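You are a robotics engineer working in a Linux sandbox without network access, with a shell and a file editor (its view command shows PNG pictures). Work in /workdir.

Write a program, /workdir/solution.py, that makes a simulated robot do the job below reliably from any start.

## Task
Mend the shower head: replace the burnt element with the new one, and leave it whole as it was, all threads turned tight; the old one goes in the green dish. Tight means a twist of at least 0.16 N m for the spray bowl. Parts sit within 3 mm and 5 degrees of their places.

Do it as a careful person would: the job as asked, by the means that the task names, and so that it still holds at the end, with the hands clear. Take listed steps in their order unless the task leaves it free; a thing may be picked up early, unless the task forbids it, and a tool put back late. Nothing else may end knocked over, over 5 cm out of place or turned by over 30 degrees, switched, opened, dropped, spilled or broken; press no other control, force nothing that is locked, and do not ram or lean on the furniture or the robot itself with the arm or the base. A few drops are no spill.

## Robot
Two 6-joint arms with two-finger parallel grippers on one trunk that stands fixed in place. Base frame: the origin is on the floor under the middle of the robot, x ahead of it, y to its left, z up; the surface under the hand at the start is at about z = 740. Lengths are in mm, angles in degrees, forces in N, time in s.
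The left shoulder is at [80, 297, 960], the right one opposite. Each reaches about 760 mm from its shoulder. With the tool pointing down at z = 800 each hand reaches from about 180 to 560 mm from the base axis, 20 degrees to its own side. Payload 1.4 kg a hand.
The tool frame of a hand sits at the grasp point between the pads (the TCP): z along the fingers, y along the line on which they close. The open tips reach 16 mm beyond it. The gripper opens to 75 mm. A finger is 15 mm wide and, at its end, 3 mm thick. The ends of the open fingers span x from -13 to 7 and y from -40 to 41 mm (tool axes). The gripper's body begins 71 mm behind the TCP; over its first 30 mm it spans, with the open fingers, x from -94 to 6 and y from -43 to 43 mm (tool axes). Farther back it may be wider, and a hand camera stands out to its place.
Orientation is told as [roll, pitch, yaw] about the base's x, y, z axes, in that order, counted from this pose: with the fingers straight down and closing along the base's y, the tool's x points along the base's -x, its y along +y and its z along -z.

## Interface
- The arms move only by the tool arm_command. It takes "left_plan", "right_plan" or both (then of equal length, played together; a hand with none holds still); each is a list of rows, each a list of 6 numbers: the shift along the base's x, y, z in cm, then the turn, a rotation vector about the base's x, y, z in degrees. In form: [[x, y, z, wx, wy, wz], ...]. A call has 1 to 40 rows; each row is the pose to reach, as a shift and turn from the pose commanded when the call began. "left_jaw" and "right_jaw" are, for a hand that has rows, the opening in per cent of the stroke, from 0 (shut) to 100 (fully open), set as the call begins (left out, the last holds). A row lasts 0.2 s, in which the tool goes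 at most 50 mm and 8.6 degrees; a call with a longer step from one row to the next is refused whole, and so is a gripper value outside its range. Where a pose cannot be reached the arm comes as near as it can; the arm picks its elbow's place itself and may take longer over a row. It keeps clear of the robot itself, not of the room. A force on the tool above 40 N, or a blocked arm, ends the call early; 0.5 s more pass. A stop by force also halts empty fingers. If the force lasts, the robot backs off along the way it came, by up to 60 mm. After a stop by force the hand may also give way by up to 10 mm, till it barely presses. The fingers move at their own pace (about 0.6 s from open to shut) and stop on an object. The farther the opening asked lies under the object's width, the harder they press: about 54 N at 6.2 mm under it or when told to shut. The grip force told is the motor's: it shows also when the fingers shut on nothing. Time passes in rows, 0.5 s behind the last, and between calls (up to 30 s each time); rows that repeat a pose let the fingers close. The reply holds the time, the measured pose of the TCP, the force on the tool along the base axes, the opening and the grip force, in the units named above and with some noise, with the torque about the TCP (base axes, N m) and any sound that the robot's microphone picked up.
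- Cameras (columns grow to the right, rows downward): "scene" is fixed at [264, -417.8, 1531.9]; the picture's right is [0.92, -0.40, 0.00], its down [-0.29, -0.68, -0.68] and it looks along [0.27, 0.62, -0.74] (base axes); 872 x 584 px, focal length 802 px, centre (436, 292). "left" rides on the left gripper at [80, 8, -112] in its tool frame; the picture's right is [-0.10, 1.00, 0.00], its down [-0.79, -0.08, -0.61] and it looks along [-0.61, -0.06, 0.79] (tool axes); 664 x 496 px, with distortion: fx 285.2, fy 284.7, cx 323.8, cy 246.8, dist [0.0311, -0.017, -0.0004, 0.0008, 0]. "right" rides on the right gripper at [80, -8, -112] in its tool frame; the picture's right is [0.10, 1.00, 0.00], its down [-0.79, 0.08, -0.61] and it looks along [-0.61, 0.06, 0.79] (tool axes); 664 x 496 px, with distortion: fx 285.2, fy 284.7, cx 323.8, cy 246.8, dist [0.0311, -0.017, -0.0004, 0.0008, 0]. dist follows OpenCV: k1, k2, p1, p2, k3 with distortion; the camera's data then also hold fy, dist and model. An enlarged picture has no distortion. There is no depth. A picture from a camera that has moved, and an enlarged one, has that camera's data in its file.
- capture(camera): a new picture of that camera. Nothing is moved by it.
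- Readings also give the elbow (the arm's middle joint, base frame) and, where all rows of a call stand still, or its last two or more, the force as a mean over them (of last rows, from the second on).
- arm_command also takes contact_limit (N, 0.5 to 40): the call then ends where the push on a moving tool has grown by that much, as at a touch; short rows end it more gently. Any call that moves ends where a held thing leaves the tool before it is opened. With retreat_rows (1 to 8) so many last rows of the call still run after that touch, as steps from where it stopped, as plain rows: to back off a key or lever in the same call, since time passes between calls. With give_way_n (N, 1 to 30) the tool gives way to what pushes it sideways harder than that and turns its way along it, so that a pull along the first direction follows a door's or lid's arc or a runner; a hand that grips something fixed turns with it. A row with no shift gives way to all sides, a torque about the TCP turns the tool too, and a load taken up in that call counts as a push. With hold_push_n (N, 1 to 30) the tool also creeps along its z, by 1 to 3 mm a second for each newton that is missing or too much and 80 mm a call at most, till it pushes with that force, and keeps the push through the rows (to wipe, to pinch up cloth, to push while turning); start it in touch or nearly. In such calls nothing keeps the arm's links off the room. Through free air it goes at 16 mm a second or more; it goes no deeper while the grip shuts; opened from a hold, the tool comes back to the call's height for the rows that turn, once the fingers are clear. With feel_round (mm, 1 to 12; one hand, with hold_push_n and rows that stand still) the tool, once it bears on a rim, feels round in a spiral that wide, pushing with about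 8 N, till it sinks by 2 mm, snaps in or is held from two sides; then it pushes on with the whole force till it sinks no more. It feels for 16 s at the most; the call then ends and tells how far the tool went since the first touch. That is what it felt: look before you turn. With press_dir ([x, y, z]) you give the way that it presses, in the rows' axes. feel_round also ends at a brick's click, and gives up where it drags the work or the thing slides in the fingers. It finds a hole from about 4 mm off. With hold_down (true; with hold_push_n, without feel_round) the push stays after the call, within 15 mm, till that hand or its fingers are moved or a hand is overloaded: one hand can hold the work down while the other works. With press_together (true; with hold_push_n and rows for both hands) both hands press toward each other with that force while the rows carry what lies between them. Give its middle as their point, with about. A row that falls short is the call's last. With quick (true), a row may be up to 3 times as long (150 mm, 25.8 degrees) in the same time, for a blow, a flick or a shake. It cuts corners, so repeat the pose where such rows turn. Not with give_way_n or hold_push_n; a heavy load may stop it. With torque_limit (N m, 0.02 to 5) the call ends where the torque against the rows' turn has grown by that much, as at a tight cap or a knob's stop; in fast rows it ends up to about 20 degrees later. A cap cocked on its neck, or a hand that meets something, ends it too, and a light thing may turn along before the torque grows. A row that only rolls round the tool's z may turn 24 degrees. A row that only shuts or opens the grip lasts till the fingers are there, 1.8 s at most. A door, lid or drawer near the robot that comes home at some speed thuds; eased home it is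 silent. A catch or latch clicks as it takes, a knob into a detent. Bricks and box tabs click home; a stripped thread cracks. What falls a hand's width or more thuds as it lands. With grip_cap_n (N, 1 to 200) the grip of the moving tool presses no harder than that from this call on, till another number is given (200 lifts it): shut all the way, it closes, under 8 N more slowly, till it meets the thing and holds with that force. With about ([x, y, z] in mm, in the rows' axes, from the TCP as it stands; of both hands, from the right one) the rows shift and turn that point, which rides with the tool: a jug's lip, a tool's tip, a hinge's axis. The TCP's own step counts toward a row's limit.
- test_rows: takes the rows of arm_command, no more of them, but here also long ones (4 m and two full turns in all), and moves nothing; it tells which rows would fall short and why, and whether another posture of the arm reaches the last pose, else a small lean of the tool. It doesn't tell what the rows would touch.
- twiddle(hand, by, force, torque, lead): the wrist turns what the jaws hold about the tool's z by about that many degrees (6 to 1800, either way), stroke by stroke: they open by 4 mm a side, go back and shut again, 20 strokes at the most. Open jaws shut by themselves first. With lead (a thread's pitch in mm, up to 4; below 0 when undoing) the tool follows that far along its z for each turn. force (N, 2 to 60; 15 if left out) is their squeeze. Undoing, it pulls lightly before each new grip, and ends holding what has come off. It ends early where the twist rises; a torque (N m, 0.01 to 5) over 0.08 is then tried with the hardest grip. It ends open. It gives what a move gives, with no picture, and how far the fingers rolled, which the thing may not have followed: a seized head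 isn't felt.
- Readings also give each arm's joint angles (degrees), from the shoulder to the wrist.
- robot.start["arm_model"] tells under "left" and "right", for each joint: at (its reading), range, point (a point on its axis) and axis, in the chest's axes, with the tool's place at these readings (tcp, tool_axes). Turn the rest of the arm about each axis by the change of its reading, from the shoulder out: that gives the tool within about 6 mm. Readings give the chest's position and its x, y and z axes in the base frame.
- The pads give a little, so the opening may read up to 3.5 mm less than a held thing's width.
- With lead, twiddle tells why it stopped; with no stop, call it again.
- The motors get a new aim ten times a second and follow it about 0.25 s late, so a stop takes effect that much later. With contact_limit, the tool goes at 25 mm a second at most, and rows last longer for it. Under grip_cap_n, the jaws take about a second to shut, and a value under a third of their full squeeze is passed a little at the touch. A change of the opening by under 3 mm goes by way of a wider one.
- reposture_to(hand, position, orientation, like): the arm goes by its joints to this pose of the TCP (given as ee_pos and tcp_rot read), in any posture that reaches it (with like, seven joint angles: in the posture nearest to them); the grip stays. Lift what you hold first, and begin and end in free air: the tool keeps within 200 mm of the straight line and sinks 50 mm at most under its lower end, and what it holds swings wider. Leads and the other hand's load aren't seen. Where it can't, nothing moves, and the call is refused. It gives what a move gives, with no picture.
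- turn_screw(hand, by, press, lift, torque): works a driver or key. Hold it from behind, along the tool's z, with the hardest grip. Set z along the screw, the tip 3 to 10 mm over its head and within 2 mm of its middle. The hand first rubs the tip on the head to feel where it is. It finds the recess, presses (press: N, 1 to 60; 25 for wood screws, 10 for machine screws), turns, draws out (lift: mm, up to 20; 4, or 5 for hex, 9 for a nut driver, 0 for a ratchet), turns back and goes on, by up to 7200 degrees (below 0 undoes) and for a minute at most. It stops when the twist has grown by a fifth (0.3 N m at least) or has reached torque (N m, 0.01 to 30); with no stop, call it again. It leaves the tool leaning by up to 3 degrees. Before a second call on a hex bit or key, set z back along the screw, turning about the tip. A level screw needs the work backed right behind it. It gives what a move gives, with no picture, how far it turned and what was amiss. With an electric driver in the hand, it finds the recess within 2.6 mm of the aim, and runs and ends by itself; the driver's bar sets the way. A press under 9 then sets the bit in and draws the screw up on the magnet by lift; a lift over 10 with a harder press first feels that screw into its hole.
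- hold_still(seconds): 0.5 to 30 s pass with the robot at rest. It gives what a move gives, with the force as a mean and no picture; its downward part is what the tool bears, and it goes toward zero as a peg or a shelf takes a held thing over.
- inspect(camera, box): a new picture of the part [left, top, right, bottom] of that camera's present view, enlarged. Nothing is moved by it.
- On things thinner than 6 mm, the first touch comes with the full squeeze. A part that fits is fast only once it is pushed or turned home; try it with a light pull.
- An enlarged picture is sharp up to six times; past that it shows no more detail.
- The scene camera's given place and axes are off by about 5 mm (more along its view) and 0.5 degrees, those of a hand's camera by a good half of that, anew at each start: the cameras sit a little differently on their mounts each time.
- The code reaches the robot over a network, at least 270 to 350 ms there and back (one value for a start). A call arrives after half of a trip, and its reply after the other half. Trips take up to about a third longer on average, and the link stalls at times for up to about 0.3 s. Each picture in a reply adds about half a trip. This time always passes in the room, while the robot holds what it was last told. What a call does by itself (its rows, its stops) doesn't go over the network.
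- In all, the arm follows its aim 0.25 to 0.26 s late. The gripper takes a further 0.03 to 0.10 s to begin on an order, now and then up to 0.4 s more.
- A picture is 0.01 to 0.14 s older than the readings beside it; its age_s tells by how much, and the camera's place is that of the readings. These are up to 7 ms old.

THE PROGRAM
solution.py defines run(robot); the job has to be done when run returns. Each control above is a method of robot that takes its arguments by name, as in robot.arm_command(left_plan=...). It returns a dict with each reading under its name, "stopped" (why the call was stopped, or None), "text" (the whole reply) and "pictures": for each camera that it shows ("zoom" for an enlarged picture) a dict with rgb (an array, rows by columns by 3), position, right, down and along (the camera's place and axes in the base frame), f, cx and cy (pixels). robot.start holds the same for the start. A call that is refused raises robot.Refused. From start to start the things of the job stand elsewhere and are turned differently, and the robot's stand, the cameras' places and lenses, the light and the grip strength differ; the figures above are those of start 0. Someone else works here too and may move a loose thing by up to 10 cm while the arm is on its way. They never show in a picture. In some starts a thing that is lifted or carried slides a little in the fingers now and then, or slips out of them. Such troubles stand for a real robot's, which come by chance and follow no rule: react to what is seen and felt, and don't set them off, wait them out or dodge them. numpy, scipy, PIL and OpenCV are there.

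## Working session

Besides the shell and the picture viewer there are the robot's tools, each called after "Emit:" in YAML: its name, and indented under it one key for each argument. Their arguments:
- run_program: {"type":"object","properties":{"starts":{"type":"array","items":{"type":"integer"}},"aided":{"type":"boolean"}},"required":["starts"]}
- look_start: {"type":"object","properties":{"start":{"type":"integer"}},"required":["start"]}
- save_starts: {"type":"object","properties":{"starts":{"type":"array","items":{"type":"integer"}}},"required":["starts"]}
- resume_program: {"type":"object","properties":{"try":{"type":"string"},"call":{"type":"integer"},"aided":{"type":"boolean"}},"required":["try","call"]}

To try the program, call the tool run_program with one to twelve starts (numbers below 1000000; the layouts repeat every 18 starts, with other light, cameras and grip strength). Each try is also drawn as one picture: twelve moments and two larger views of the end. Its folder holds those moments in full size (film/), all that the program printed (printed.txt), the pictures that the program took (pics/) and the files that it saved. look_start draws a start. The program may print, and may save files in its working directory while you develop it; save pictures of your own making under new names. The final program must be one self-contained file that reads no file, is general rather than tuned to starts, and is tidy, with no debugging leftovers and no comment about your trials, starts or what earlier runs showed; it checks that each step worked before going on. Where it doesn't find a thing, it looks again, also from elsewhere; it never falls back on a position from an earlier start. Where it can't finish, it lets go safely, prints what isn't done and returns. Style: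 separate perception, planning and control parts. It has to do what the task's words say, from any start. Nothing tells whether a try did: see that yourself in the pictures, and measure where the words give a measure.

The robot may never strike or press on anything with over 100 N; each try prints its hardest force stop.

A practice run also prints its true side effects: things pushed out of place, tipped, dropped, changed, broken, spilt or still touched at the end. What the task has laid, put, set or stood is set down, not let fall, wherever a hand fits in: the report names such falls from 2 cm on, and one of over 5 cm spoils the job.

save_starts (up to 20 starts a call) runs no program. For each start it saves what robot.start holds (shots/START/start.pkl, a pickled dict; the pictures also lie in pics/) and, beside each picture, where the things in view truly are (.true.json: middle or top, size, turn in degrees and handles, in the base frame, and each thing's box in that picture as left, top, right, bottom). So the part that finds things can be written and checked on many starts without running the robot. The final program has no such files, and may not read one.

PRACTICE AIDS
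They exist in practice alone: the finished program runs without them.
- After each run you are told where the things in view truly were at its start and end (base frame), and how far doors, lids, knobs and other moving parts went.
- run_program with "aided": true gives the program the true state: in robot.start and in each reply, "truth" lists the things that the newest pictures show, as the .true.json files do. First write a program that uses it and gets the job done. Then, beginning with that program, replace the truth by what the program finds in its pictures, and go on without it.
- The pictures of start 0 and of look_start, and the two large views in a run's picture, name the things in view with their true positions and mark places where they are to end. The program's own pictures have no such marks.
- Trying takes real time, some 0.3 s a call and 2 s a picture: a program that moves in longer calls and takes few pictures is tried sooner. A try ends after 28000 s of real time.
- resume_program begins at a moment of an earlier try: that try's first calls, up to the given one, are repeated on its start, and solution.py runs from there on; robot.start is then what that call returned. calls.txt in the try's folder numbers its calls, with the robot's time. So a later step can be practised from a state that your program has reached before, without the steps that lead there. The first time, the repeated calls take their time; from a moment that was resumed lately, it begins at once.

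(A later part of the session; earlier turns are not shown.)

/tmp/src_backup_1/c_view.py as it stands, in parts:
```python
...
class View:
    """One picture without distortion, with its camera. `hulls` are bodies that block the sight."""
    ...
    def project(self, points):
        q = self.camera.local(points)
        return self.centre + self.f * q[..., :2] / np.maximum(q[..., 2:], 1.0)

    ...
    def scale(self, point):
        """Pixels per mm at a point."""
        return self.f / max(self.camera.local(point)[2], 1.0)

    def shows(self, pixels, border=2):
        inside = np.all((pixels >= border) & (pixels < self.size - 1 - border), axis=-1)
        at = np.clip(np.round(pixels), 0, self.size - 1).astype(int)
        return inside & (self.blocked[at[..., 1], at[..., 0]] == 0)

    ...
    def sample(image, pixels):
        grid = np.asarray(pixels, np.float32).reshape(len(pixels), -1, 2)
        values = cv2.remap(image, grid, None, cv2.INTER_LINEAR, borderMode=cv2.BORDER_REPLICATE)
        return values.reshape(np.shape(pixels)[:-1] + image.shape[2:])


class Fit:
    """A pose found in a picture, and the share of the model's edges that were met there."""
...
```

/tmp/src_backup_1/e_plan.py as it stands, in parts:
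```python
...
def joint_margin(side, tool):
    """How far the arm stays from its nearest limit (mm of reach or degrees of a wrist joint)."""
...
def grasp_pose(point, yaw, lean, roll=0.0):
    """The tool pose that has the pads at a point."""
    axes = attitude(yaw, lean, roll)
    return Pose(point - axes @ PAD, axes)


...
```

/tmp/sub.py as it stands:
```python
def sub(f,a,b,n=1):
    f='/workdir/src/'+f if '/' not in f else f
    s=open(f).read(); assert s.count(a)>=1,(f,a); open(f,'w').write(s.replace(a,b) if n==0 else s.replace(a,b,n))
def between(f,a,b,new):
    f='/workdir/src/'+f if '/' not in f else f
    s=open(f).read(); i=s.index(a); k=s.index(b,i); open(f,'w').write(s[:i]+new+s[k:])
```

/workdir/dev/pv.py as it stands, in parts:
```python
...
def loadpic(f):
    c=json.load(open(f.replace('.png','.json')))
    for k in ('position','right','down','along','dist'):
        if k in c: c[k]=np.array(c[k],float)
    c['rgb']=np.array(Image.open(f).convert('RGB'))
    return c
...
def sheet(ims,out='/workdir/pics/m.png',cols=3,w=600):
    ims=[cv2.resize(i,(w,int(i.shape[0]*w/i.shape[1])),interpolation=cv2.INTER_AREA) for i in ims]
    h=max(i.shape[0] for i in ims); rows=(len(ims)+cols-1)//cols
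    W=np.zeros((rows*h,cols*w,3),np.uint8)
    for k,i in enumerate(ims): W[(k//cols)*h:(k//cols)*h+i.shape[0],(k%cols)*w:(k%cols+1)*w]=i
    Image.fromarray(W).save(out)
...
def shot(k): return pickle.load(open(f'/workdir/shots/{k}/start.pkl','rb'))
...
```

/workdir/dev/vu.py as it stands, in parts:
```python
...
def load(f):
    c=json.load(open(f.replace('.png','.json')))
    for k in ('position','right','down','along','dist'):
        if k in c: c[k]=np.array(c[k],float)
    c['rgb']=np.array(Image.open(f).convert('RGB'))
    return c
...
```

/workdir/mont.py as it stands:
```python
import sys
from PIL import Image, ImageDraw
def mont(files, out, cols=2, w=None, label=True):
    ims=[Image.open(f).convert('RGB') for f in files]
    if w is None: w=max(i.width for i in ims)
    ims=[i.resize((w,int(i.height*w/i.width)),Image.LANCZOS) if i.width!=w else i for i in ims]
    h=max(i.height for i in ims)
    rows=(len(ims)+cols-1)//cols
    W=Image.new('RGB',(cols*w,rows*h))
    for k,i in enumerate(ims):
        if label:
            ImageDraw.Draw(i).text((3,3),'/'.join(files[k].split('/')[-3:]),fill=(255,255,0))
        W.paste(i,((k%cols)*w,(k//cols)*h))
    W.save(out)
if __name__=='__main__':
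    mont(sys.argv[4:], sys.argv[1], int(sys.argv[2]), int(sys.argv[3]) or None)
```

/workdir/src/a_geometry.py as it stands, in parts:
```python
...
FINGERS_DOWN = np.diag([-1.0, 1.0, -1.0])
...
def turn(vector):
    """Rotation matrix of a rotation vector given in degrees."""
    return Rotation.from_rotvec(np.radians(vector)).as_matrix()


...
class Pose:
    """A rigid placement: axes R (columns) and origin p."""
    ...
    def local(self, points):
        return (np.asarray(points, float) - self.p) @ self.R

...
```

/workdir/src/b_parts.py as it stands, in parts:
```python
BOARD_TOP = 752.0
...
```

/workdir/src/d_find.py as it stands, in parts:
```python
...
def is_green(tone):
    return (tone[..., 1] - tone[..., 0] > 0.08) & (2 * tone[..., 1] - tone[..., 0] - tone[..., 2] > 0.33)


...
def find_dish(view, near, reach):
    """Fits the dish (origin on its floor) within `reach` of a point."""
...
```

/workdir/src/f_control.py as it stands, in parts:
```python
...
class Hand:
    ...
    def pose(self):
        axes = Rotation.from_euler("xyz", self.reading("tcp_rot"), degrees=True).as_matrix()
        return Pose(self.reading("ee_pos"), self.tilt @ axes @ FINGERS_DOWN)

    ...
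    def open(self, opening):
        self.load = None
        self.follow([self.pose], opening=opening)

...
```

```bash
cd /workdir; ls runs/031_start18/pics | grep -v zoom | grep png | tr '\n' ' '; sed -n 236,330p runs/031_start18/printed.txt | cut -c1-250 | grep -v "TRUE\|see_dish" | head -50; ls runs/031_start18/fit13* runs/031_start18/fit14*
```

```text
000_left.png 000_right.png 000_scene.png 004_scene.png 006_scene.png 007_scene.png 175_left.png 177_left.png 178_scene.png 180_left.png 182_left.png 183_scene.png 185_left.png 187_left.png 188_scene.png 190_left.png 192_left.png 193_scene.png [125] t=338.7 arm_ right 15 [0. 0. 0. 0. 0. 0.] {'hold_push_n': 10.0, 'press_dir': [0, 0, -1], 'hold_down': True} -> p=[489.6, 170.5, 819.1] r=[60.8, -5.5, -31.3] F=[-5.5, -5.0, 9.3] Tz=-0.11 w=0.0 g=38.0 
    best_grasp ('left', 'burnt element', (Grasp(yaw=np.float64(-28.129934633859616), lean=np.float64(30.0), hold=None), np.float64(10.388131574368462)))
[126] t=343.6 arm_ left 19 [ 355.5 -305.1  -81.2    7.5  -26.6  -86.5] {'left_jaw': 100.0} -> p=[516.5, 195.1, 879.3] r=[0.1, -29.3, -27.6] F=[-4.9, -0.4, 0.2] Tz=0.06 w=74.9 g=0.0 
[127] inspect {'camera': 'left', 'box': [168, 23, 473, 251]}
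      fit ELEMENT p=[522.1 187.4 782.1] d=[-1.8 -4.4 -1.5] tilt=[ 2.2  1.9 57.2] yaw=1.8 share=0.91 n=166
[128] t=348.2 arm_ left 9 [  5.   -2.8 -24.5  -2.3   1.7  -0.6] {'left_jaw': 73.33333333333333} -> p=[523.1, 192.3, 858.0] r=[-2.6, -29.0, -27.2] F=[-1.0, -0.9, 1.3] Tz=0.06 w=55.0 g=0.0 
[129] inspect {'camera': 'left', 'box': [219, 82, 420, 232]}
      fit ELEMENT p=[525.2 191.3 782.6] d=[-0.6  0.8  0.5] tilt=[ 0.4 -0.3 57.3] yaw=1.9 share=0.93 n=287
[130] t=351.9 arm_ left 9 [ -1.3   1.  -24.7  -0.    0.7   0.3]  -> p=[521.4, 192.7, 830.7] r=[-3.0, -28.4, -26.9] F=[-3.5, 0.5, 0.6] Tz=-0.01 w=55.0 g=0.1 
[131] inspect {'camera': 'left', 'box': [218, 122, 431, 281]}
      fit ELEMENT p=[525.6 190.8 783. ] d=[-0.2 -0.2  0.4] tilt=[-0.4  0.3 57.3] yaw=1.9 share=0.92 n=280
[132] t=355.5 arm_ left 9 [-0.1  0.5  2.8 -0.3 -0.5  0.3]  -> p=[521.7, 193.5, 835.2] r=[-3.1, -29.1, -26.8] F=[-0.4, -0.2, 1.4] Tz=0.01 w=55.0 g=0.1 
[133] inspect {'camera': 'left', 'box': [216, 115, 428, 273]}
      fit ELEMENT p=[525.3 191.6 782.9] d=[ 0.1  0.6 -0.1] tilt=[ 0.1  0.  57.3] yaw=1.9 share=0.92 n=280
[134] t=358.8 arm_ left 8 [-0.2  0.4 -2.1  0.1  0.2  0.3]  -> p=[521.9, 193.4, 833.0] r=[-3.2, -28.9, -26.7] F=[0.0, -0.9, 1.8] Tz=-0.03 w=55.0 g=0.0 
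[135] inspect {'camera': 'left', 'box': [217, 118, 430, 277]}
      fit ELEMENT p=[525.6 191.9 782.6] d=[ 0.2  0.2 -0.2] tilt=[-0.  -0.1 57.3] yaw=1.9 share=0.93 n=284
[136] t=361.5 arm_ left 2 [0. 0. 0. 0. 0. 0.] {'grip_cap_n': 45.0, 'left_jaw': 0.0} -> p=[522.5, 193.5, 831.9] r=[-3.1, -29.1, -26.6] F=[-4.7, 0.5, 0.5] Tz=-0.01 w=30.6 g=42.6 
    take ('burnt element', 900, None)
[137] t=363.6 arm_ left 6 [ 0.  0. 28.  0.  0.  0.]  -> p=[522.4, 193.7, 856.0] r=[-3.1, -29.1, -26.6] F=[0.2, -0.6, -1.3] Tz=-0.04 w=30.6 g=42.6 ['heard: pop']
[138] inspect {'camera': 'left', 'box': [216, 118, 430, 278]}
      fit ELEMENT p=[526.4 191.5 806.6] d=[ 0.4 -0.3 -0.2] tilt=[ 0.1  0.  57.3] yaw=1.8 share=0.97 n=225
[139] inspect {'camera': 'left', 'box': [114, 0, 529, 310]}
      fit HOUSING p=[521.2 195.9 756.8] d=[ 12.1  -7.4 -17.3] tilt=[-1.6  5.3 57. ] yaw=1.9 share=0.19 n=83
Trouble: the housing can't be made out
[140] t=367.1 arm_ right 4 [ 0.  0. 45.  0.  0.  0.]  -> p=[485.3, 163.4, 831.6] r=[56.8, -4.8, -31.7] F=[2.4, 1.0, -1.9] Tz=0.0 w=0.0 g=37.6 
[141] t=374.8 arm_ right 34 [-320.3 -663.4  128.4  -40.1   41.   -30.8] {'right_jaw': 100.0} -> p=[167.5, -502.5, 962.0] r=[-0.1, -5.6, -60.0] F=[0.1, -2.2, 0.9] Tz=-0.05 w=74.8 g=0.1 
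[142] t=379.3 arm_ left 18 [ -26.4 -246.   -17.1    0.3    0.7  -10.9]  -> p=[496.4, -54.6, 843.8] r=[-3.5, -29.2, -37.8] F=[-4.8, 4.4, -0.2] Tz=-0.05 w=30.6 g=42.4 
[143] capture {'camera': 'left'}
      dish [433.3   6.3 756. ] 0.09
[144] t=382.1 arm_ left 7 [-53.8  44.8  50.    0.    0.    0. ]  -> p=[439.1, -5.8, 888.7] r=[-3.4, -27.5, -37.7] F=[3.4, -3.4, 0.5] Tz=-0.05 w=30.6 g=41.7 
[145] capture {'camera': 'left'}
      dish [502.3 -47.7 756. ] 0.03
[146] capture {'camera': 'scene'}
      dish [499.3 -56.7 756. ] 0.6
[147] t=385.4 arm_ left 7 [ 56.6 -47.7 -45.3  -1.   -1.6   0.2]  -> p=[499.2, -56.1, 849.2] r=[-3.5, -30.5, -37.4] F=[-2.6, 2.0, 0.6] Tz=0.02 w=30.6 g=42.1 
[148] capture {'camera': 'left'}
      dish [504.3 -54.7 756. ] 0.22
[149] t=388.1 arm_ left 7 [-54.1  44.4  50.    0.    0.    0. ]  -> p=[442.5, -9.5, 893.4] r=[-3.5, -29.4, -37.3] F=[3.4, -3.1, 0.4] Tz=-0.02 w=30.6 g=42.5 
[150] capture {'camera': 'left'}
      dish [501.3 -48.7 756. ] 0.18
[151] capture {'camera': 'scene'}
      dish [498.3 -57.7 756. ] 0.6
[152] t=391.4 arm_ left 7 [ 52.6 -44.9 -50.4   0.1  -0.1  -0.1]  -> p=[498.2, -56.8, 848.3] r=[-3.5, -30.7, -37.5] F=[-5.0, 4.3, -0.6] Tz=-0.05 w=30.6 g=42.7 
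[153] capture {'camera': 'left'}
      dish [500.3 -55.7 756. ] 0.18
[154] t=394.2 arm_ left 7 [-54.   44.5  50.    0.    0.    0. ]  -> p=[440.7, -9.7, 893.4] r=[-3.4, -29.4, -37.5] F=[2.6, -2.1, -0.5] Tz=-0.04 w=30.6 g=41.8 
[155] capture {'camera': 'left'}
      dish [500.3 -49.7 756. ] 0.17
[156] capture {'camera': 'scene'}
runs/031_start18/fit131_047_ELEMENT.jpg
runs/031_start18/fit133_048_ELEMENT.jpg
runs/031_start18/fit135_049_ELEMENT.jpg
runs/031_start18/fit138_050_ELEMENT.jpg
runs/031_start18/fit139_051_HOUSING.jpgls: cannot access 'runs/031_start18/fit14*': No such file or directory
```

```bash
cd /workdir; python mont.py pics/m.png 3 600 runs/031_start18/fit139_051_HOUSING.jpg runs/031_start18/pics/175_left.png runs/031_start18/pics/177_left.png runs/031_start23/pics/175_left.png runs/031_start23/pics/177_left.png runs/031_start18/pics/178_scene.png
```

```text
(no output)
```

View /workdir/pics/m.png

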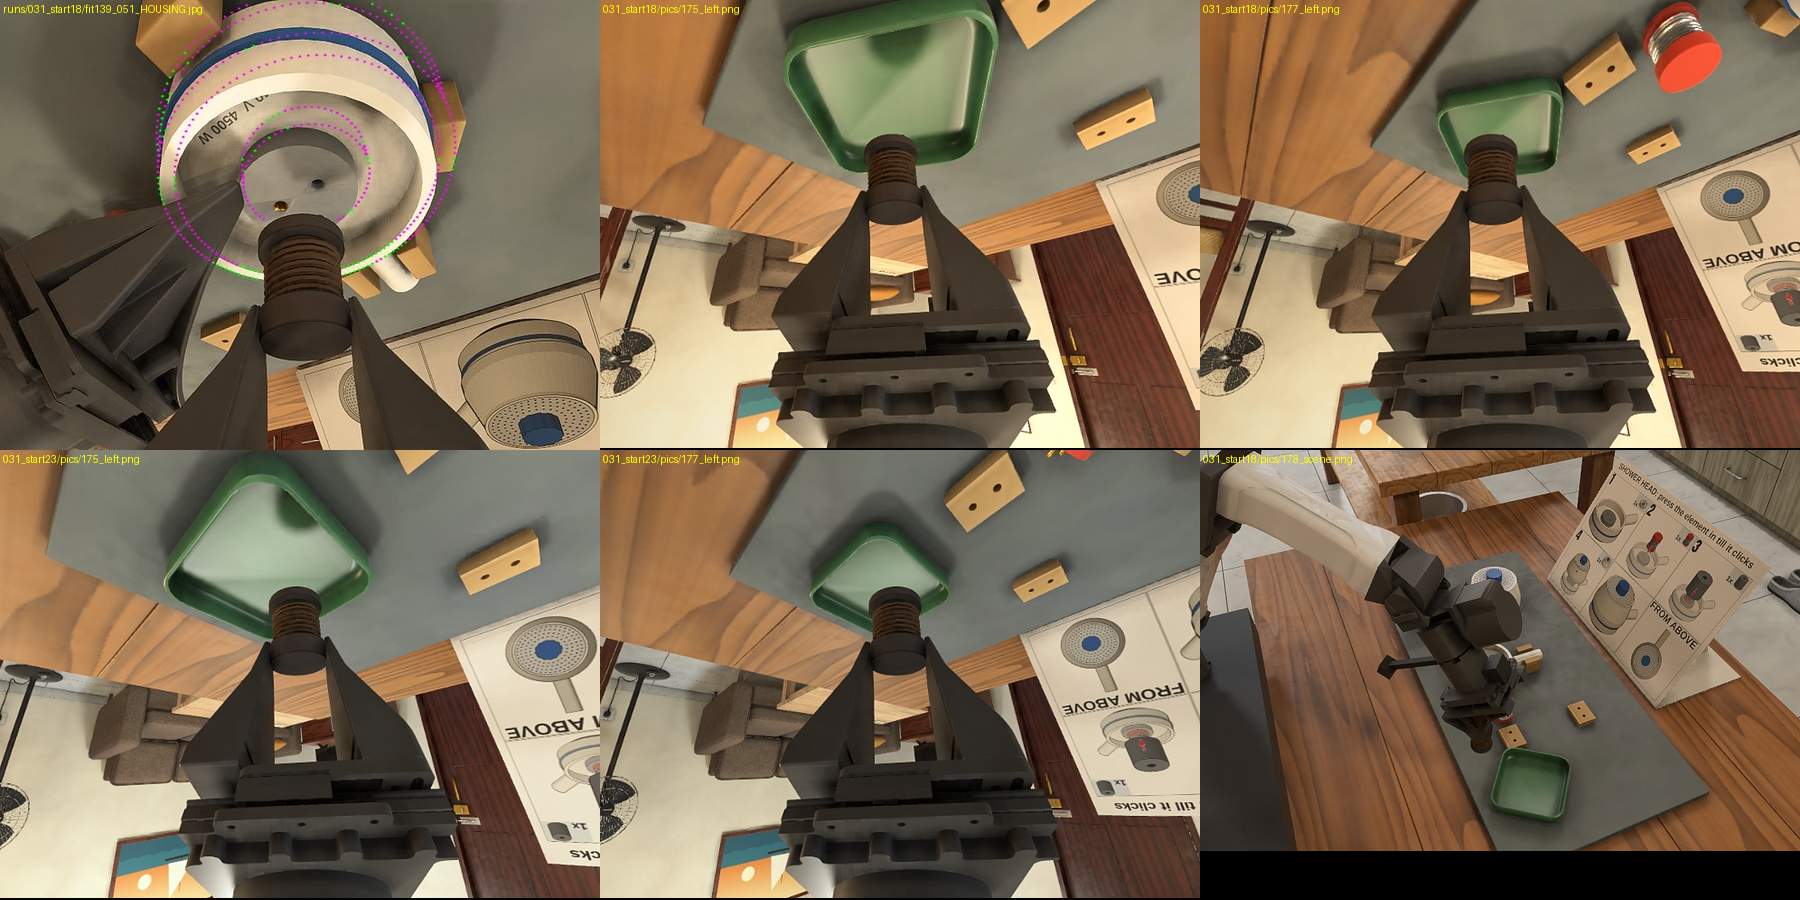

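```bash
cd /workdir; sed -n '/##### insert_new/,$p' runs/031_start23/printed.txt | cut -c1-420 | head -70
```

```text
##### insert_new t=438.9 undone=900
    best_grasp ('left', 'new element', (Grasp(yaw=-10, lean=66, hold=None), np.float64(-27.590444154488637)))
    best_grasp ('left', 'new element', (Grasp(yaw=180, lean=-105, hold=np.float64(24.5)), np.float64(-4.264101433636434)))
    best_grasp ('right', 'new element', (Grasp(yaw=0, lean=135, hold=np.float64(24.5)), np.float64(-39.587450553557574)))
    best_grasp ('left', 'new element', (Grasp(yaw=180, lean=-105, hold=np.float64(24.5)), np.float64(-4.264101433636434)))
[170] t=444.1 arm_ left 21 [ 295.5 -342.6 -139.1   -0.    25.3 -121.8] {'left_jaw': 100.0} -> p=[461.1, 156.5, 823.9] r=[-0.4, 15.0, -62.4] F=[-5.8, 2.6, 0.7] Tz=0.05 w=75.1 g=0.0 
[171] inspect {'camera': 'left', 'box': [190, 87, 470, 296]}
      fit ELEMENT p=[468.1 125.7 770.1] d=[ -1.3 -15.2   2.4] tilt=[-25.3  51.4  -1.7] yaw=-64.2 share=0.90 n=168
[172] t=448.6 arm_ left 9 [ -2.3 -10.5 -22.4  -1.5  -1.1  -1.3] {'left_jaw': 62.666666666666664} -> p=[456.4, 149.4, 803.2] r=[0.3, 14.2, -63.5] F=[-5.0, 3.7, 0.7] Tz=0.02 w=47.1 g=0.1 
[173] inspect {'camera': 'left', 'box': [235, 143, 423, 283]}
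      fit ELEMENT p=[465.6 123.8 770.9] d=[-2.4 -1.9  0.7] tilt=[-25.1  51.5  -1.9] yaw=-64.2 share=0.93 n=292
[174] t=452.3 arm_ left 8 [-0.3 -4.8 -1.2 -1.1 -0.2 -0.5] {'left_jaw': 62.666666666666664} -> p=[457.7, 145.5, 802.3] r=[0.4, 13.4, -64.0] F=[-0.2, 0.3, 1.3] Tz=0.05 w=47.1 g=0.0 
[175] inspect {'camera': 'left', 'box': [229, 137, 420, 279]}
      fit ELEMENT p=[465.4 123.2 770.7] d=[-0.3 -0.6 -0.2] tilt=[-25.1  51.5  -2. ] yaw=-64.2 share=0.94 n=294
[176] t=455.7 arm_ left 8 [ -1.7  -1.4 -22.4  -0.5   0.2   0.1]  -> p=[455.2, 144.7, 779.9] r=[-0.1, 13.0, -64.2] F=[-4.4, 2.9, 0.5] Tz=0.02 w=47.1 g=0.1 
[177] inspect {'camera': 'left', 'box': [220, 141, 436, 302]}
      fit ELEMENT p=[464.3 123.4 770.2] d=[-1.   0.3 -0.5] tilt=[-25.3  51.4  -1.8] yaw=-64.2 share=0.93 n=286
[178] t=458.5 arm_ left 2 [0. 0. 0. 0. 0. 0.] {'grip_cap_n': 45.0, 'left_jaw': 0.0} -> p=[455.9, 143.6, 778.9] r=[-0.1, 12.8, -64.2] F=[-2.7, 2.2, -0.1] Tz=0.03 w=30.7 g=40.8 
      TRUE [('new element', [458.0, 154.0, 768.0], -153.0, 90)]
    take ('new element', 900, None)
[179] t=467.9 arm_ left 34 [-21.8 393.3  14.5   1.3   1.4  41.7]  -> p=[433.8, 533.6, 794.4] r=[-0.7, 13.9, -22.5] F=[-1.0, -0.3, 1.1] Tz=0.03 w=30.7 g=40.8 
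[180] inspect {'camera': 'left', 'box': [216, 137, 435, 300]}
      fit ELEMENT p=[454.  525.4 786.4] d=[0.6 1.5 1.4] tilt=[-53.6  20.3  -1.3] yaw=-45.5 share=0.93 n=210
[181] t=470.3 arm_ left 3 [-0.2  2.5 -7.9  1.   1.  -1.3]  -> p=[431.7, 535.2, 782.4] r=[-0.7, 15.4, -23.6] F=[4.2, 1.5, -1.0] Tz=0.05 w=30.7 g=40.8 
[182] t=474.2 arm_ left 15 [0. 0. 0. 0. 0. 0.] {'hold_push_n': 2.0, 'press_dir': [0, 0, -1]} -> p=[432.8, 537.3, 777.9] r=[-0.2, 15.6, -23.6] F=[-2.7, -1.1, 2.4] Tz=0.04 w=30.7 g=40.4 
[183] t=475.7 arm_ left 2 [0. 0. 0. 0. 0. 0.] {'left_jaw': 62.666666666666664} -> p=[432.9, 537.6, 777.5] r=[-0.1, 15.5, -23.6] F=[-3.4, -1.2, 1.5] Tz=-0.02 w=47.5 g=0.1 
[184] t=477.1 arm_ left 3 [ 0.  0. 30.  0.  0.  0.]  -> p=[434.0, 537.8, 801.0] r=[-0.1, 15.5, -23.6] F=[4.2, 2.0, -1.2] Tz=-0.02 w=47.5 g=0.1 
[185] inspect {'camera': 'left', 'box': [221, 127, 432, 285]}
      fit ELEMENT p=[453.5 530.2 771.1] d=[0.9 1.  1.5] tilt=[-53.1  21.4  -1. ] yaw=-26.2 share=0.89 n=258
      TRUE [('heating chamber', [431.0, 434.0, 780.0], -60.0, 0), ('new element', [431.0, 532.0, 768.0], -112.0, 90), ('spray bowl', [591.0, 440.0, 788.0], 107.0, 0), ('burnt element', [451.0, 7.0, 772.0], -99.0, 90), ('shower housing', [507.0, 240.0, 774.0], -90.0, 0), ('shower work board', [535.0, 240.0, 761.0], -90.0, 0)]
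    put_down (array([453.5, 527.6, 768. ]), None)
    best_grasp ('left', 'new element', (Grasp(yaw=0, lean=54, hold=None), np.float64(6.913480214095497)))
[186] t=479.8 arm_ left 30 [ -24.9   10.7   23.1   30.6  -13.1 -175.2] {'left_jaw': 100.0} -> p=[447.6, 544.2, 854.7] r=[3.1, 12.6, -22.9] F=[-0.1, -0.9, -2.5] Tz=0.03 w=75.2 g=0.0 ['left hand out of reach, approached as far as the arm can: row 3 (row 3: joint 4 at its end (1 is at the shoulder); short by 1.0 mm and 7.0 degrees)']
Trouble: the left hand didn't get to its goal (out of reach)
[187] t=480.8 arm_ left 4 [ 0.  0. 45.  0.  0.  0.]  -> p=[446.5, 543.5, 862.2] r=[3.4, 12.3, -22.8] F=[3.6, 1.1, -1.5] Tz=0.03 w=75.2 g=0.0 ['left hand out of reach, approached as far as the arm can: row 1 (row 1: joint 4 at its end (1 is at the shoulder); short by 8.0 mm and 0.0 degrees)']
    best_grasp ('left', 'new element', (Grasp(yaw=0, lean=54, hold=None), np.float64(6.913480214095497)))
[188] t=482.0 arm_ left 28 [ -37.8    4.7  -38.5   37.   -10.  -173.6] {'left_jaw': 100.0} -> p=[441.9, 542.2, 862.4] r=[2.8, 12.9, -22.8] F=[4.7, 2.8, -0.5] Tz=-0.02 w=75.2 g=0.1 ['left hand out of reach, approached as far as the arm can: row 1 (row 1: joint 4 at its end (1 is at the shoulder); short by 1.0 mm and 6.0 degrees)']
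Trouble: the left hand didn't get to its goal (out of reach)
[189] t=483.0 arm_ left 4 [ 0.  0. 45.  0.  0.  0.]  -> p=[443.5, 542.7, 867.4] r=[3.4, 12.4, -22.6] F=[-1.0, -0.2, -2.9] Tz=-0.02 w=75.2 g=0.2 ['left hand out of reach, approached as far as the arm can: row 1 (row 1: joint 4 at its end (1 is at the shoulder); short by 8.0 mm and 0.0 degrees)']
    best_grasp ('left', 'new element', (Grasp(yaw=0, lean=54, hold=None), np.float64(6.913480214095497)))
[190] t=484.1 arm_ left 28 [ -34.8    5.5  -43.7   36.9   -9.9 -173.8] {'left_jaw': 100.0} -> p=[439.9, 541.0, 868.2] r=[3.2, 12.7, -21.8] F=[4.9, 1.6, -0.7] Tz=0.0 w=75.2 g=0.0 ['left hand out of reach, approached as far as the arm can: row 1 (row 1: joint 4 at its end (1 is at the shoulder); short by 0.0 mm and 6.0 degrees)']
Trouble: the left hand didn't get to its goal (out of reach)
[191] t=485.2 arm_ left 4 [ 0.  0. 45.  0.  0.  0.]  -> p=[439.3, 541.3, 874.2] r=[3.5, 12.4, -21.6] F=[5.0, 1.7, -0.8] Tz=-0.06 w=75.2 g=0.1 ['left hand out of reach, approached as far as the arm can: row 1 (row 1: joint 4 at its end (1 is at the shoulder); short by 8.0 mm and 0.0 degrees)']
    best_grasp ('left', 'new element', (Grasp(yaw=0, lean=54, hold=None), np.float64(6.913480214095497)))
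[192] t=486.3 arm_ left 28 [ -30.6    6.9  -50.5   37.2   -9.5 -174.7] {'left_jaw': 100.0} -> p=[436.1, 541.1, 874.6] r=[3.4, 12.6, -20.8] F=[-0.6, -1.4, -2.1] Tz=-0.06 w=75.2 g=0.0 ['left hand out of reach, approached as far as the arm can: row 1 (row 1: joint 4 at its end (1 is at the shoulder); short by 1.0 mm and 6.0 degrees)']
Trouble: the left hand didn't get to its goal (out of reach)
[193] t=487.4 arm_ left 4 [ 0.  0. 45.  0.  0.  0.]  -> p=[437.1, 541.0, 879.8] r=[3.9, 12.1, -20.6] F=[4.5, 1.5, -1.5] Tz=-0.02 w=75.2 g=0.1 ['left hand out of reach, approached as far as the arm can: row 1 (row 1: joint 4 at its end (1 is at the shoulder); short by 9.0 mm and 0.0 degrees)']
    best_grasp ('left', 'new element', (Grasp(yaw=0, lean=54, hold=None), np.float64(6.913480214095497)))
[194] t=488.5 arm_ left 28 [ -28.4    7.2  -56.1   38.1   -8.9 -175.4] {'left_jaw': 100.0} -> p=[435.2, 540.3, 880.0] r=[3.9, 12.3, -19.6] F=[4.8, 1.4, -0.9] Tz=-0.03 w=75.2 g=0.1 ['left hand out of reach, approached as far as the arm can: row 1 (row 1: joint 4 at its end (1 is at the shoulder); short by 1.0 mm and 6.0 degrees)']
Trouble: the left hand didn't get to its goal (out of reach)
##### free_hands t=488.5 undone=900
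[195] t=489.5 arm_ left 4 [ 0.  0. 45.  0.  0.  0.]  -> p=[434.8, 540.0, 885.4] r=[4.3, 11.9, -19.2] F=[1.6, -0.1, -1.5] Tz=-0.03 w=75.2 g=0.1 ['left hand out of reach, approached as far as the arm can: row 1 (row 1: joint 4 at its end (1 is at the shoulder); short by 9.0 mm and 0.0 degrees)']
##### withdraw t=489.5 undone=900
[196] t=493.0 arm_ left 13 [-269.8  -40.    74.6    2.   -18.8   78.8] {'left_jaw': 100.0} -> p=[148.1, 494.0, 968.2] r=[-1.6, -2.3, 58.8] F=[1.3, 2.4, 1.3] Tz=0.0 w=75.2 g=0.1 
Not done: plugging in the new element, putting back the chamber, screwing the spray bowl on tight.
```

```bash
cd /workdir; cat > dev/dishtest.py <<'E'
exec(open('/workdir/dev/pv.py').read())
def find_dish2(view, near, reach):
    cell = 3.0
    span = np.arange(-reach - 90, reach + 90.1, cell)
    ground = np.stack(np.broadcast_arrays(near[0] + span, near[1] + span[:, None], BOARD_TOP + 16), -1)
    pixels = view.project(ground)
    seen = view.shows(pixels) & (view.camera.local(ground)[..., 2] > 20)
    green = (seen & is_green(view.sample(view.tone, pixels))).astype(np.float32)
    square = np.stack(np.meshgrid(*[np.arange(-30, 31) * cell] * 2), -1)
    best = (0.0, None)
    for yaw in np.arange(0, 90, 5.0):
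        beyond = np.linalg.norm(np.maximum(np.abs(square @ turn(Z * yaw)[:2, :2]) - 40, 0), axis=-1) - 13
        wall, around = np.abs(beyond) < 3, np.abs(beyond - 16) < 8
        score = cv2.matchTemplate(green, (wall / wall.sum() - around / around.sum()).astype(np.float32), cv2.TM_CCORR)
        row, column = np.unravel_index(score.argmax(), score.shape)
        if score.max() > best[0]:
            best = (score.max(), Pose([*ground[row + 30, column + 30, :2], BOARD_TOP + 4], turn(Z * yaw)))
    return Fit(best[1], best[0])
for run,true in (('031_start18',(504,-55)),('031_start23',(475,-25))):
    for f in sorted(glob.glob(f'runs/{run}/pics/1*_left.png')+glob.glob(f'runs/{run}/pics/1*_scene.png')):
        v=View(loadpic(f)); r=find_dish2(v,np.array(true),130); print(f,r.pose and (r.pose.p[:2]-true,round(r.pose.yaw)),round(float(r.share),2))
for k in range(18):
    s=shot(k); T={o['name']:o for o in json.load(open(f'shots/{k}/pics/000_scene.true.json'))['things']}
    if 'green dish' not in T: print(k,'hidden'); continue
    t=np.array(T['green dish']['centre'][:2]); r=find_dish2(View(s['pictures']['scene']),t+[30,-20],130); print(k,r.pose and (r.pose.p[:2]-t,round(r.pose.yaw),T['green dish']['yaw']%90),round(float(r.share),2))
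E
python dev/dishtest.py
```

```text
runs/031_start18/pics/175_left.png (array([-4., -4.]), 55) 0.86
runs/031_start18/pics/177_left.png (array([-4., -1.]), 55) 0.79
runs/031_start18/pics/178_scene.png (array([-4., -1.]), 55) 0.88
runs/031_start18/pics/180_left.png (array([-1., -4.]), 55) 0.81
runs/031_start18/pics/182_left.png (array([-4., -1.]), 55) 0.79
runs/031_start18/pics/183_scene.png (array([-4., -1.]), 55) 0.88
runs/031_start18/pics/185_left.png (array([-4., -4.]), 55) 0.81
runs/031_start18/pics/187_left.png (array([-4., -4.]), 55) 0.8
runs/031_start18/pics/188_scene.png (array([-4., -1.]), 55) 0.87
runs/031_start18/pics/190_left.png (array([-1., -4.]), 55) 0.78
runs/031_start18/pics/192_left.png (array([-7., -1.]), 55) 0.79
runs/031_start18/pics/193_scene.png (array([-4., -1.]), 55) 0.88
runs/031_start23/pics/175_left.png (array([  5., -16.]), 0) 0.51
runs/031_start23/pics/177_left.png (array([ 14., -16.]), 0) 0.52
runs/031_start23/pics/178_scene.png (array([ 2., 11.]), 0) 0.95
runs/031_start23/pics/180_left.png (array([  5., -16.]), 0) 0.53
runs/031_start23/pics/182_left.png (array([ 14., -19.]), 0) 0.57
runs/031_start23/pics/183_scene.png (array([ 2., 11.]), 0) 0.94
runs/031_start23/pics/185_left.png (array([  5., -16.]), 0) 0.51
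runs/031_start23/pics/187_left.png (array([ 11., -19.]), 0) 0.56
runs/031_start23/pics/188_scene.png (array([ 2., 11.]), 0) 0.95
runs/031_start23/pics/190_left.png (array([  5., -16.]), 0) 0.5
runs/031_start23/pics/192_left.png (array([ 11., -19.]), 5) 0.52
runs/031_start23/pics/193_scene.png (array([ 2., 11.]), 0) 0.95
0 (array([ 2., -6.]), 55, 53.0) 0.85
1 (array([-1., -3.]), 0, 0.0) 0.88
2 (array([-4., -3.]), 0, 0.0) 0.58
3 (array([-4.,  3.]), 60, 60.0) 0.77
4 (array([2., 0.]), 0, 0.0) 0.96
5 (array([-4.,  0.]), 0, 0.0) 0.97
6 (array([2., 9.]), 0, 0.0) 0.95
7 (array([-7., 18.]), 0, 0.0) 0.81
8 (array([-19.,   9.]), 0, 1.0) 0.92
9 (array([-1., -3.]), 70, 74.0) 0.62
10 (array([-16.,  15.]), 0, 0.0) 0.55
11 (array([ 5., -6.]), 35, 33.0) 0.78
12 (array([-1., -6.]), 0, 0.0) 0.93
13 (array([-10.,   0.]), 0, 0.0) 0.93
14 (array([-1., -9.]), 0, 0.0) 0.96
15 (array([-7., -6.]), 0, 0.0) 0.91
16 (array([5., 3.]), 80, 80.0) 0.61
17 (array([-10.,   3.]), 45, 44.0) 0.91
```

```bash
cd /workdir; cat > dev/dishtest2.py <<'E'
exec(open('/workdir/dev/pv.py').read())
ims=[]
for run,true in (('031_start18',(504,-55)),('031_start23',(475,-25))):
    for n in ('175_left','177_left','178_scene'):
        v=View(loadpic(f'runs/{run}/pics/{n}.png'))
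        span=np.arange(-100,100.1,0.5)
        g=np.stack(np.broadcast_arrays(true[0]+span,true[1]+span[:,None],BOARD_TOP+16),-1); px=v.project(g)
        im=v.sample(v.rgb,px).copy(); m=is_green(v.sample(v.tone,px)).astype(np.uint8)
        im[(m-cv2.erode(m,np.ones((3,3),np.uint8)))>0]=(255,0,255); ims.append(im)
sheet(ims,cols=3,w=400)
for k in range(18):
    T={o['name']:o for o in json.load(open(f'shots/{k}/pics/000_scene.true.json'))['things']}; print(k,T.get('green dish',{}).get('size'),end='; ')
E
python dev/dishtest2.py
```

```text
0 [110.0, 110.0, 22.0]; 1 [110.0, 110.0, 22.0]; 2 [110.0, 110.0, 22.0]; 3 [110.0, 110.0, 22.0]; 4 [110.0, 110.0, 22.0]; 5 [110.0, 110.0, 22.0]; 6 [110.0, 110.0, 22.0]; 7 [110.0, 110.0, 22.0]; 8 [110.0, 110.0, 22.0]; 9 [110.0, 110.0, 22.0]; 10 [110.0, 110.0, 22.0]; 11 [110.0, 110.0, 22.0]; 12 [110.0, 110.0, 22.0]; 13 [110.0, 110.0, 22.0]; 14 [110.0, 110.0, 22.0]; 15 [110.0, 110.0, 22.0]; 16 [110.0, 110.0, 22.0]; 17 [110.0, 110.0, 22.0]; 
```

View /workdir/pics/m.png

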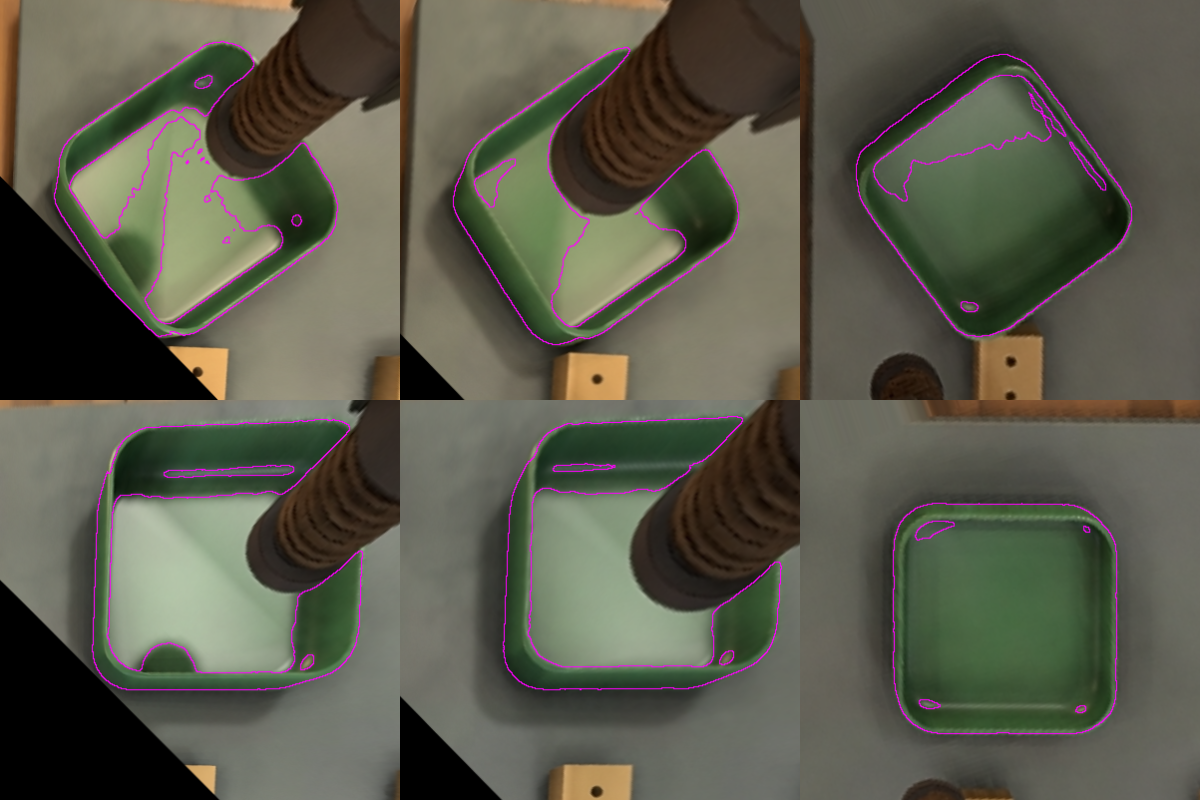

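```bash
cd /workdir; cat > /tmp/e.py <<'E'
exec(open('/tmp/sub.py').read())
between('d_find.py','def find_dish','def resting_poses','''def find_dish(view, near, reach):
    """Fits the dish (origin on its floor) within `reach` of a point, by its rim: its floor may gleam."""
    cell, border = 2.0, 44
    span = np.arange(-reach - border * cell, reach + border * cell + 1, cell)
    square = np.stack(np.meshgrid(*[np.arange(-border, border + 1) * cell] * 2), -1)
    patterns = {}
    for yaw in np.arange(0, 90, 5.0):
        beyond = np.linalg.norm(np.maximum(np.abs(square @ turn(Z * yaw)[:2, :2]) - 40, 0), axis=-1) - 13
        rim, around = np.abs(beyond) < 2.5, np.abs(beyond - 9) < 5
        patterns[yaw] = (rim / rim.sum() - 0.5 * around / around.sum()).astype(np.float32)
    best = Fit(None)
    for rise in np.arange(-24, 25, 4.0) if view.scale(near) > 1.2 else [0.0]:
        plane = np.stack(np.broadcast_arrays(near[0] + span, near[1] + span[:, None], BOARD_TOP + 20 + rise), -1)
        pixels = view.project(plane)
        green = view.shows(pixels) & (view.camera.local(plane)[..., 2] > 20) & is_green(view.sample(view.tone, pixels))
        for yaw, pattern in patterns.items():
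            score = cv2.matchTemplate(green.astype(np.float32), pattern, cv2.TM_CCORR)
            row, column = np.unravel_index(score.argmax(), score.shape)
            if score.max() > best.share:
                best = Fit(Pose(plane[row + border, column + border] - Z * 16, turn(Z * yaw)), score.max())
    return best


''')
E
python /tmp/e.py; sed -i 's/r=find_dish2(/r=find_dish(/g; s/np.array(true),130/np.array([*true,756.]),130/; s/t+\[30,-20\],130/np.r_[t+[30,-20],756],130/; s/(r.pose.p\[:2\]-true,/(r.pose.p-[*true,756],/' dev/dishtest.py; time python dev/dishtest.py
cat > /tmp/t.py <<'E'
import glob
for f in sorted(glob.glob('/workdir/src/*.py')): exec(open(f).read())
np.set_printoptions(precision=0,suppress=True,linewidth=200)
t=Pose([447.6,544.2,854.7],Rotation.from_euler('xyz',[3.1,12.6,-22.9],degrees=True).as_matrix()@FINGERS_DOWN); print(joint_margin('left',t))
for lean in (-36,-24,-15,0,15):
  for z in (770,800):
    print('lean',lean,'z',z)
    for r in (330,370,410,450,500):
        print(r,np.array([joint_margin('left',grasp_pose(np.array([60+r,300,z]),o,lean)) for o in range(-120,121,15)]))
E
python /tmp/t.py
```

```text
runs/031_start18/pics/175_left.png (array([-6.,  0.,  0.]), 55) 0.8
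runs/031_start18/pics/177_left.png (array([-6.,  2.,  0.]), 55) 0.75
runs/031_start18/pics/178_scene.png (array([-6., -4.,  0.]), 55) 0.83
runs/031_start18/pics/180_left.png (array([-2., -4., -4.]), 55) 0.77
runs/031_start18/pics/182_left.png (array([-8.,  0.,  0.]), 55) 0.74
runs/031_start18/pics/183_scene.png (array([-6., -4.,  0.]), 55) 0.83
runs/031_start18/pics/185_left.png (array([-6., -4.,  0.]), 55) 0.77
runs/031_start18/pics/187_left.png (array([-8.,  0.,  0.]), 55) 0.74
runs/031_start18/pics/188_scene.png (array([-6., -4.,  0.]), 55) 0.84
runs/031_start18/pics/190_left.png (array([-2., -4., -4.]), 50) 0.76
runs/031_start18/pics/192_left.png (array([-10.,   0.,   0.]), 55) 0.74
runs/031_start18/pics/193_scene.png (array([-6., -4.,  0.]), 55) 0.83
runs/031_start23/pics/175_left.png (array([-2., -8., 12.]), 0) 0.74
runs/031_start23/pics/177_left.png (array([ 10., -12.,   0.]), 0) 0.61
runs/031_start23/pics/178_scene.png (array([2., 8., 0.]), 0) 0.92
runs/031_start23/pics/180_left.png (array([-2., -8., 12.]), 0) 0.73
runs/031_start23/pics/182_left.png (array([  8., -14.,   0.]), 0) 0.61
runs/031_start23/pics/183_scene.png (array([2., 8., 0.]), 0) 0.92
runs/031_start23/pics/185_left.png (array([-2., -8., 12.]), 0) 0.73
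runs/031_start23/pics/187_left.png (array([  8., -14.,   0.]), 0) 0.61
runs/031_start23/pics/188_scene.png (array([2., 8., 0.]), 0) 0.93
runs/031_start23/pics/190_left.png (array([  6., -16., -12.]), 0) 0.71
runs/031_start23/pics/192_left.png (array([  6., -14.,   0.]), 5) 0.61
runs/031_start23/pics/193_scene.png (array([2., 8., 0.]), 0) 0.92
0 (array([ 0., -6.]), 55, 53.0) 0.83
1 (array([-4., -2.]), 0, 0.0) 0.88
2 (array([-2., -2.]), 0, 0.0) 0.53
3 (array([-6.,  2.]), 60, 60.0) 0.77
4 (array([0., 0.]), 0, 0.0) 0.95
5 (array([-4., -2.]), 0, 0.0) 0.9
6 (array([2., 6.]), 0, 0.0) 0.93
7 (array([-6., 24.]), 0, 0.0) 0.82
8 (array([-20.,  14.]), 0, 1.0) 0.87
9 (array([0., 4.]), 70, 74.0) 0.55
10 (array([-14.,  18.]), 0, 0.0) 0.5
11 (array([ 2., -2.]), 35, 33.0) 0.73
12 (array([-4., -6.]), 0, 0.0) 0.91
13 (array([-10.,  -2.]), 0, 0.0) 0.9
14 (array([ -4., -12.]), 0, 0.0) 0.86
15 (array([ -8., -10.]), 0, 0.0) 0.88
16 (array([4., 0.]), 80, 80.0) 0.56
17 (array([-10.,   0.]), 45, 44.0) 0.89
4.903241351577435
lean -36 z 770
330 [21. 40. 45. 31. 20. 10.  3. -2. -4. -2.  3. 10. 20. 31. 45. 40. 21.]
370 [ 18.  36.  40.  25.  11.  -1. -18. -21. -22. -21. -18.  -1.  11.  25.  40.  36.  18.]
410 [ 15.  34.  34.  17.  -2. -19. -39. -51. -55. -51. -39. -19.  -2.  17.  34.  34.  15.]
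450 [ 13.  31.  27.   2. -29. -58. -79. -91. -95. -91. -79. -58. -29.   2.  27.  31.  13.]
500 [  10.   29.    4.  -40.  -77. -107. -128. -141. -145. -141. -128. -107.  -77.  -40.    4.   29.   10.]
lean -36 z 800
330 [21. 40. 40. 27. 16.  7. -1. -6. -7. -6. -1.  7. 16. 27. 40. 40. 21.]
370 [ 18.  36.  35.  21.   8.  -5. -21. -25. -25. -25. -21.  -5.   8.  21.  35.  36.  18.]
410 [ 15.  34.  30.  13.  -6. -20. -39. -51. -55. -51. -39. -20.  -6.  13.  30.  34.  15.]
450 [ 13.  31.  23.  -1. -29. -58. -79. -91. -95. -91. -79. -58. -29.  -1.  23.  31.  13.]
500 [  10.   29.    3.  -41.  -78. -107. -128. -141. -145. -141. -128. -107.  -78.  -41.    3.   29.   10.]
lean -24 z 770
330 [16. 33. 48. 41. 32. 25. 20. 17. 16. 17. 20. 25. 32. 41. 48. 33. 16.]
370 [14. 31. 46. 35. 25. 17. 10.  6.  4.  6. 10. 17. 25. 35. 46. 31. 14.]
410 [ 12.  29.  40.  28.  16.   5. -12. -13. -15. -13. -12.   5.  16.  28.  40.  29.  12.]
450 [ 10.  27.  33.  18.  -4. -23. -41. -51. -55. -51. -41. -23.  -4.  18.  33.  27.  10.]
500 [   9.   26.   16.  -18.  -48.  -73.  -90. -101. -105. -101.  -90.  -73.  -48.  -18.   16.   26.    9.]
lean -24 z 800
330 [16. 33. 45. 36. 27. 21. 16. 12. 11. 12. 16. 21. 27. 36. 45. 33. 16.]
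370 [14. 31. 40. 30. 21. 13.  6.  2. -0.  2.  6. 13. 21. 30. 40. 31. 14.]
410 [ 12.  29.  35.  23.  12.   0. -15. -16. -17. -16. -15.   0.  12.  23.  35.  29.  12.]
450 [ 10.  27.  28.  14.  -9. -25. -43. -53. -57. -53. -43. -25.  -9.  14.  28.  27.  10.]
500 [   9.   26.   14.  -20.  -50.  -74.  -92. -103. -107. -103.  -92.  -74.  -50.  -20.   14.   26.    9.]
lean -15 z 770
330 [12. 28. 43. 46. 40. 36. 32. 30. 29. 30. 32. 36. 40. 46. 43. 28. 12.]
370 [11. 27. 42. 41. 34. 29. 24. 21. 20. 21. 24. 29. 34. 41. 42. 27. 11.]
410 [ 9. 25. 40. 34. 27. 20. 14. 10.  8. 10. 14. 20. 27. 34. 40. 25.  9.]
450 [  8.  24.  35.  26.  16.   3. -10. -19. -22. -19. -10.   3.  16.  26.  35.  24.   8.]
500 [  7.  23.  23.  -3. -26. -46. -60. -69. -72. -69. -60. -46. -26.  -3.  23.  23.   7.]
lean -15 z 800
330 [12. 28. 43. 41. 35. 31. 27. 25. 24. 25. 27. 31. 35. 41. 43. 28. 12.]
370 [11. 27. 42. 36. 29. 24. 20. 17. 16. 17. 20. 24. 29. 36. 42. 27. 11.]
410 [ 9. 25. 38. 30. 22. 15.  9.  5.  3.  5.  9. 15. 22. 30. 38. 25.  9.]
450 [  8.  24.  31.  21.  11.  -4. -13. -22. -25. -22. -13.  -4.  11.  21.  31.  24.   8.]
500 [  7.  23.  18.  -6. -29. -48. -63. -71. -74. -71. -63. -48. -29.  -6.  18.  23.   7.]
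lean 0 z 770
330 [ 5. 21. 36. 50. 53. 52. 51. 50. 50. 50. 51. 52. 53. 50. 36. 21.  5.]
370 [ 4. 20. 35. 49. 47. 46. 45. 45. 44. 45. 45. 46. 47. 49. 35. 20.  4.]
410 [ 4. 19. 34. 43. 41. 40. 38. 38. 37. 38. 38. 40. 41. 43. 34. 19.  4.]
450 [ 3. 19. 34. 35. 33. 31. 30. 28. 28. 28. 30. 31. 33. 35. 34. 19.  3.]
500 [  3.  18.  26.  20.  10.   1.  -6. -10. -11. -10.  -6.   1.  10.  20.  26.  18.   3.]
lean 0 z 800
330 [ 5. 21. 36. 48. 47. 46. 45. 45. 45. 45. 45. 46. 47. 48. 36. 21.  5.]
370 [ 4. 20. 35. 43. 42. 41. 40. 39. 39. 39. 40. 41. 42. 43. 35. 20.  4.]
410 [ 4. 19. 34. 38. 36. 35. 33. 33. 32. 33. 33. 35. 36. 38. 34. 19.  4.]
450 [ 3. 19. 33. 31. 28. 26. 25. 24. 23. 24. 25. 26. 28. 31. 33. 19.  3.]
500 [  3.  18.  21.  15.   5.  -3. -10. -14. -15. -14. -10.  -3.   5.  15.  21.  18.   3.]
lean 15 z 770
330 [-3. 12. 28. 43. 58. 67. 70. 72. 72. 72. 70. 67. 58. 43. 28. 12. -3.]
370 [-3. 12. 28. 43. 58. 63. 65. 67. 68. 67. 65. 63. 58. 43. 28. 12. -3.]
410 [-3. 12. 28. 43. 53. 57. 60. 62. 63. 62. 60. 57. 53. 43. 28. 12. -3.]
450 [-3. 12. 28. 42. 47. 51. 54. 56. 57. 56. 54. 51. 47. 42. 28. 12. -3.]
500 [-3. 12. 25. 31. 36. 41. 44. 46. 47. 46. 44. 41. 36. 31. 25. 12. -3.]
lean 15 z 800
330 [-3. 12. 28. 43. 57. 61. 63. 65. 66. 65. 63. 61. 57. 43. 28. 12. -3.]
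370 [-3. 12. 28. 43. 53. 57. 60. 61. 62. 61. 60. 57. 53. 43. 28. 12. -3.]
410 [-3. 12. 28. 43. 48. 52. 55. 57. 57. 57. 55. 52. 48. 43. 28. 12. -3.]
450 [-3. 12. 28. 37. 42. 46. 49. 51. 51. 51. 49. 46. 42. 37. 28. 12. -3.]
500 [-3. 12. 20. 26. 31. 36. 39. 41. 42. 41. 39. 36. 31. 26. 20. 12. -3.]
real	0m7.329s
user	0m6.756s
sys	0m0.364s
```

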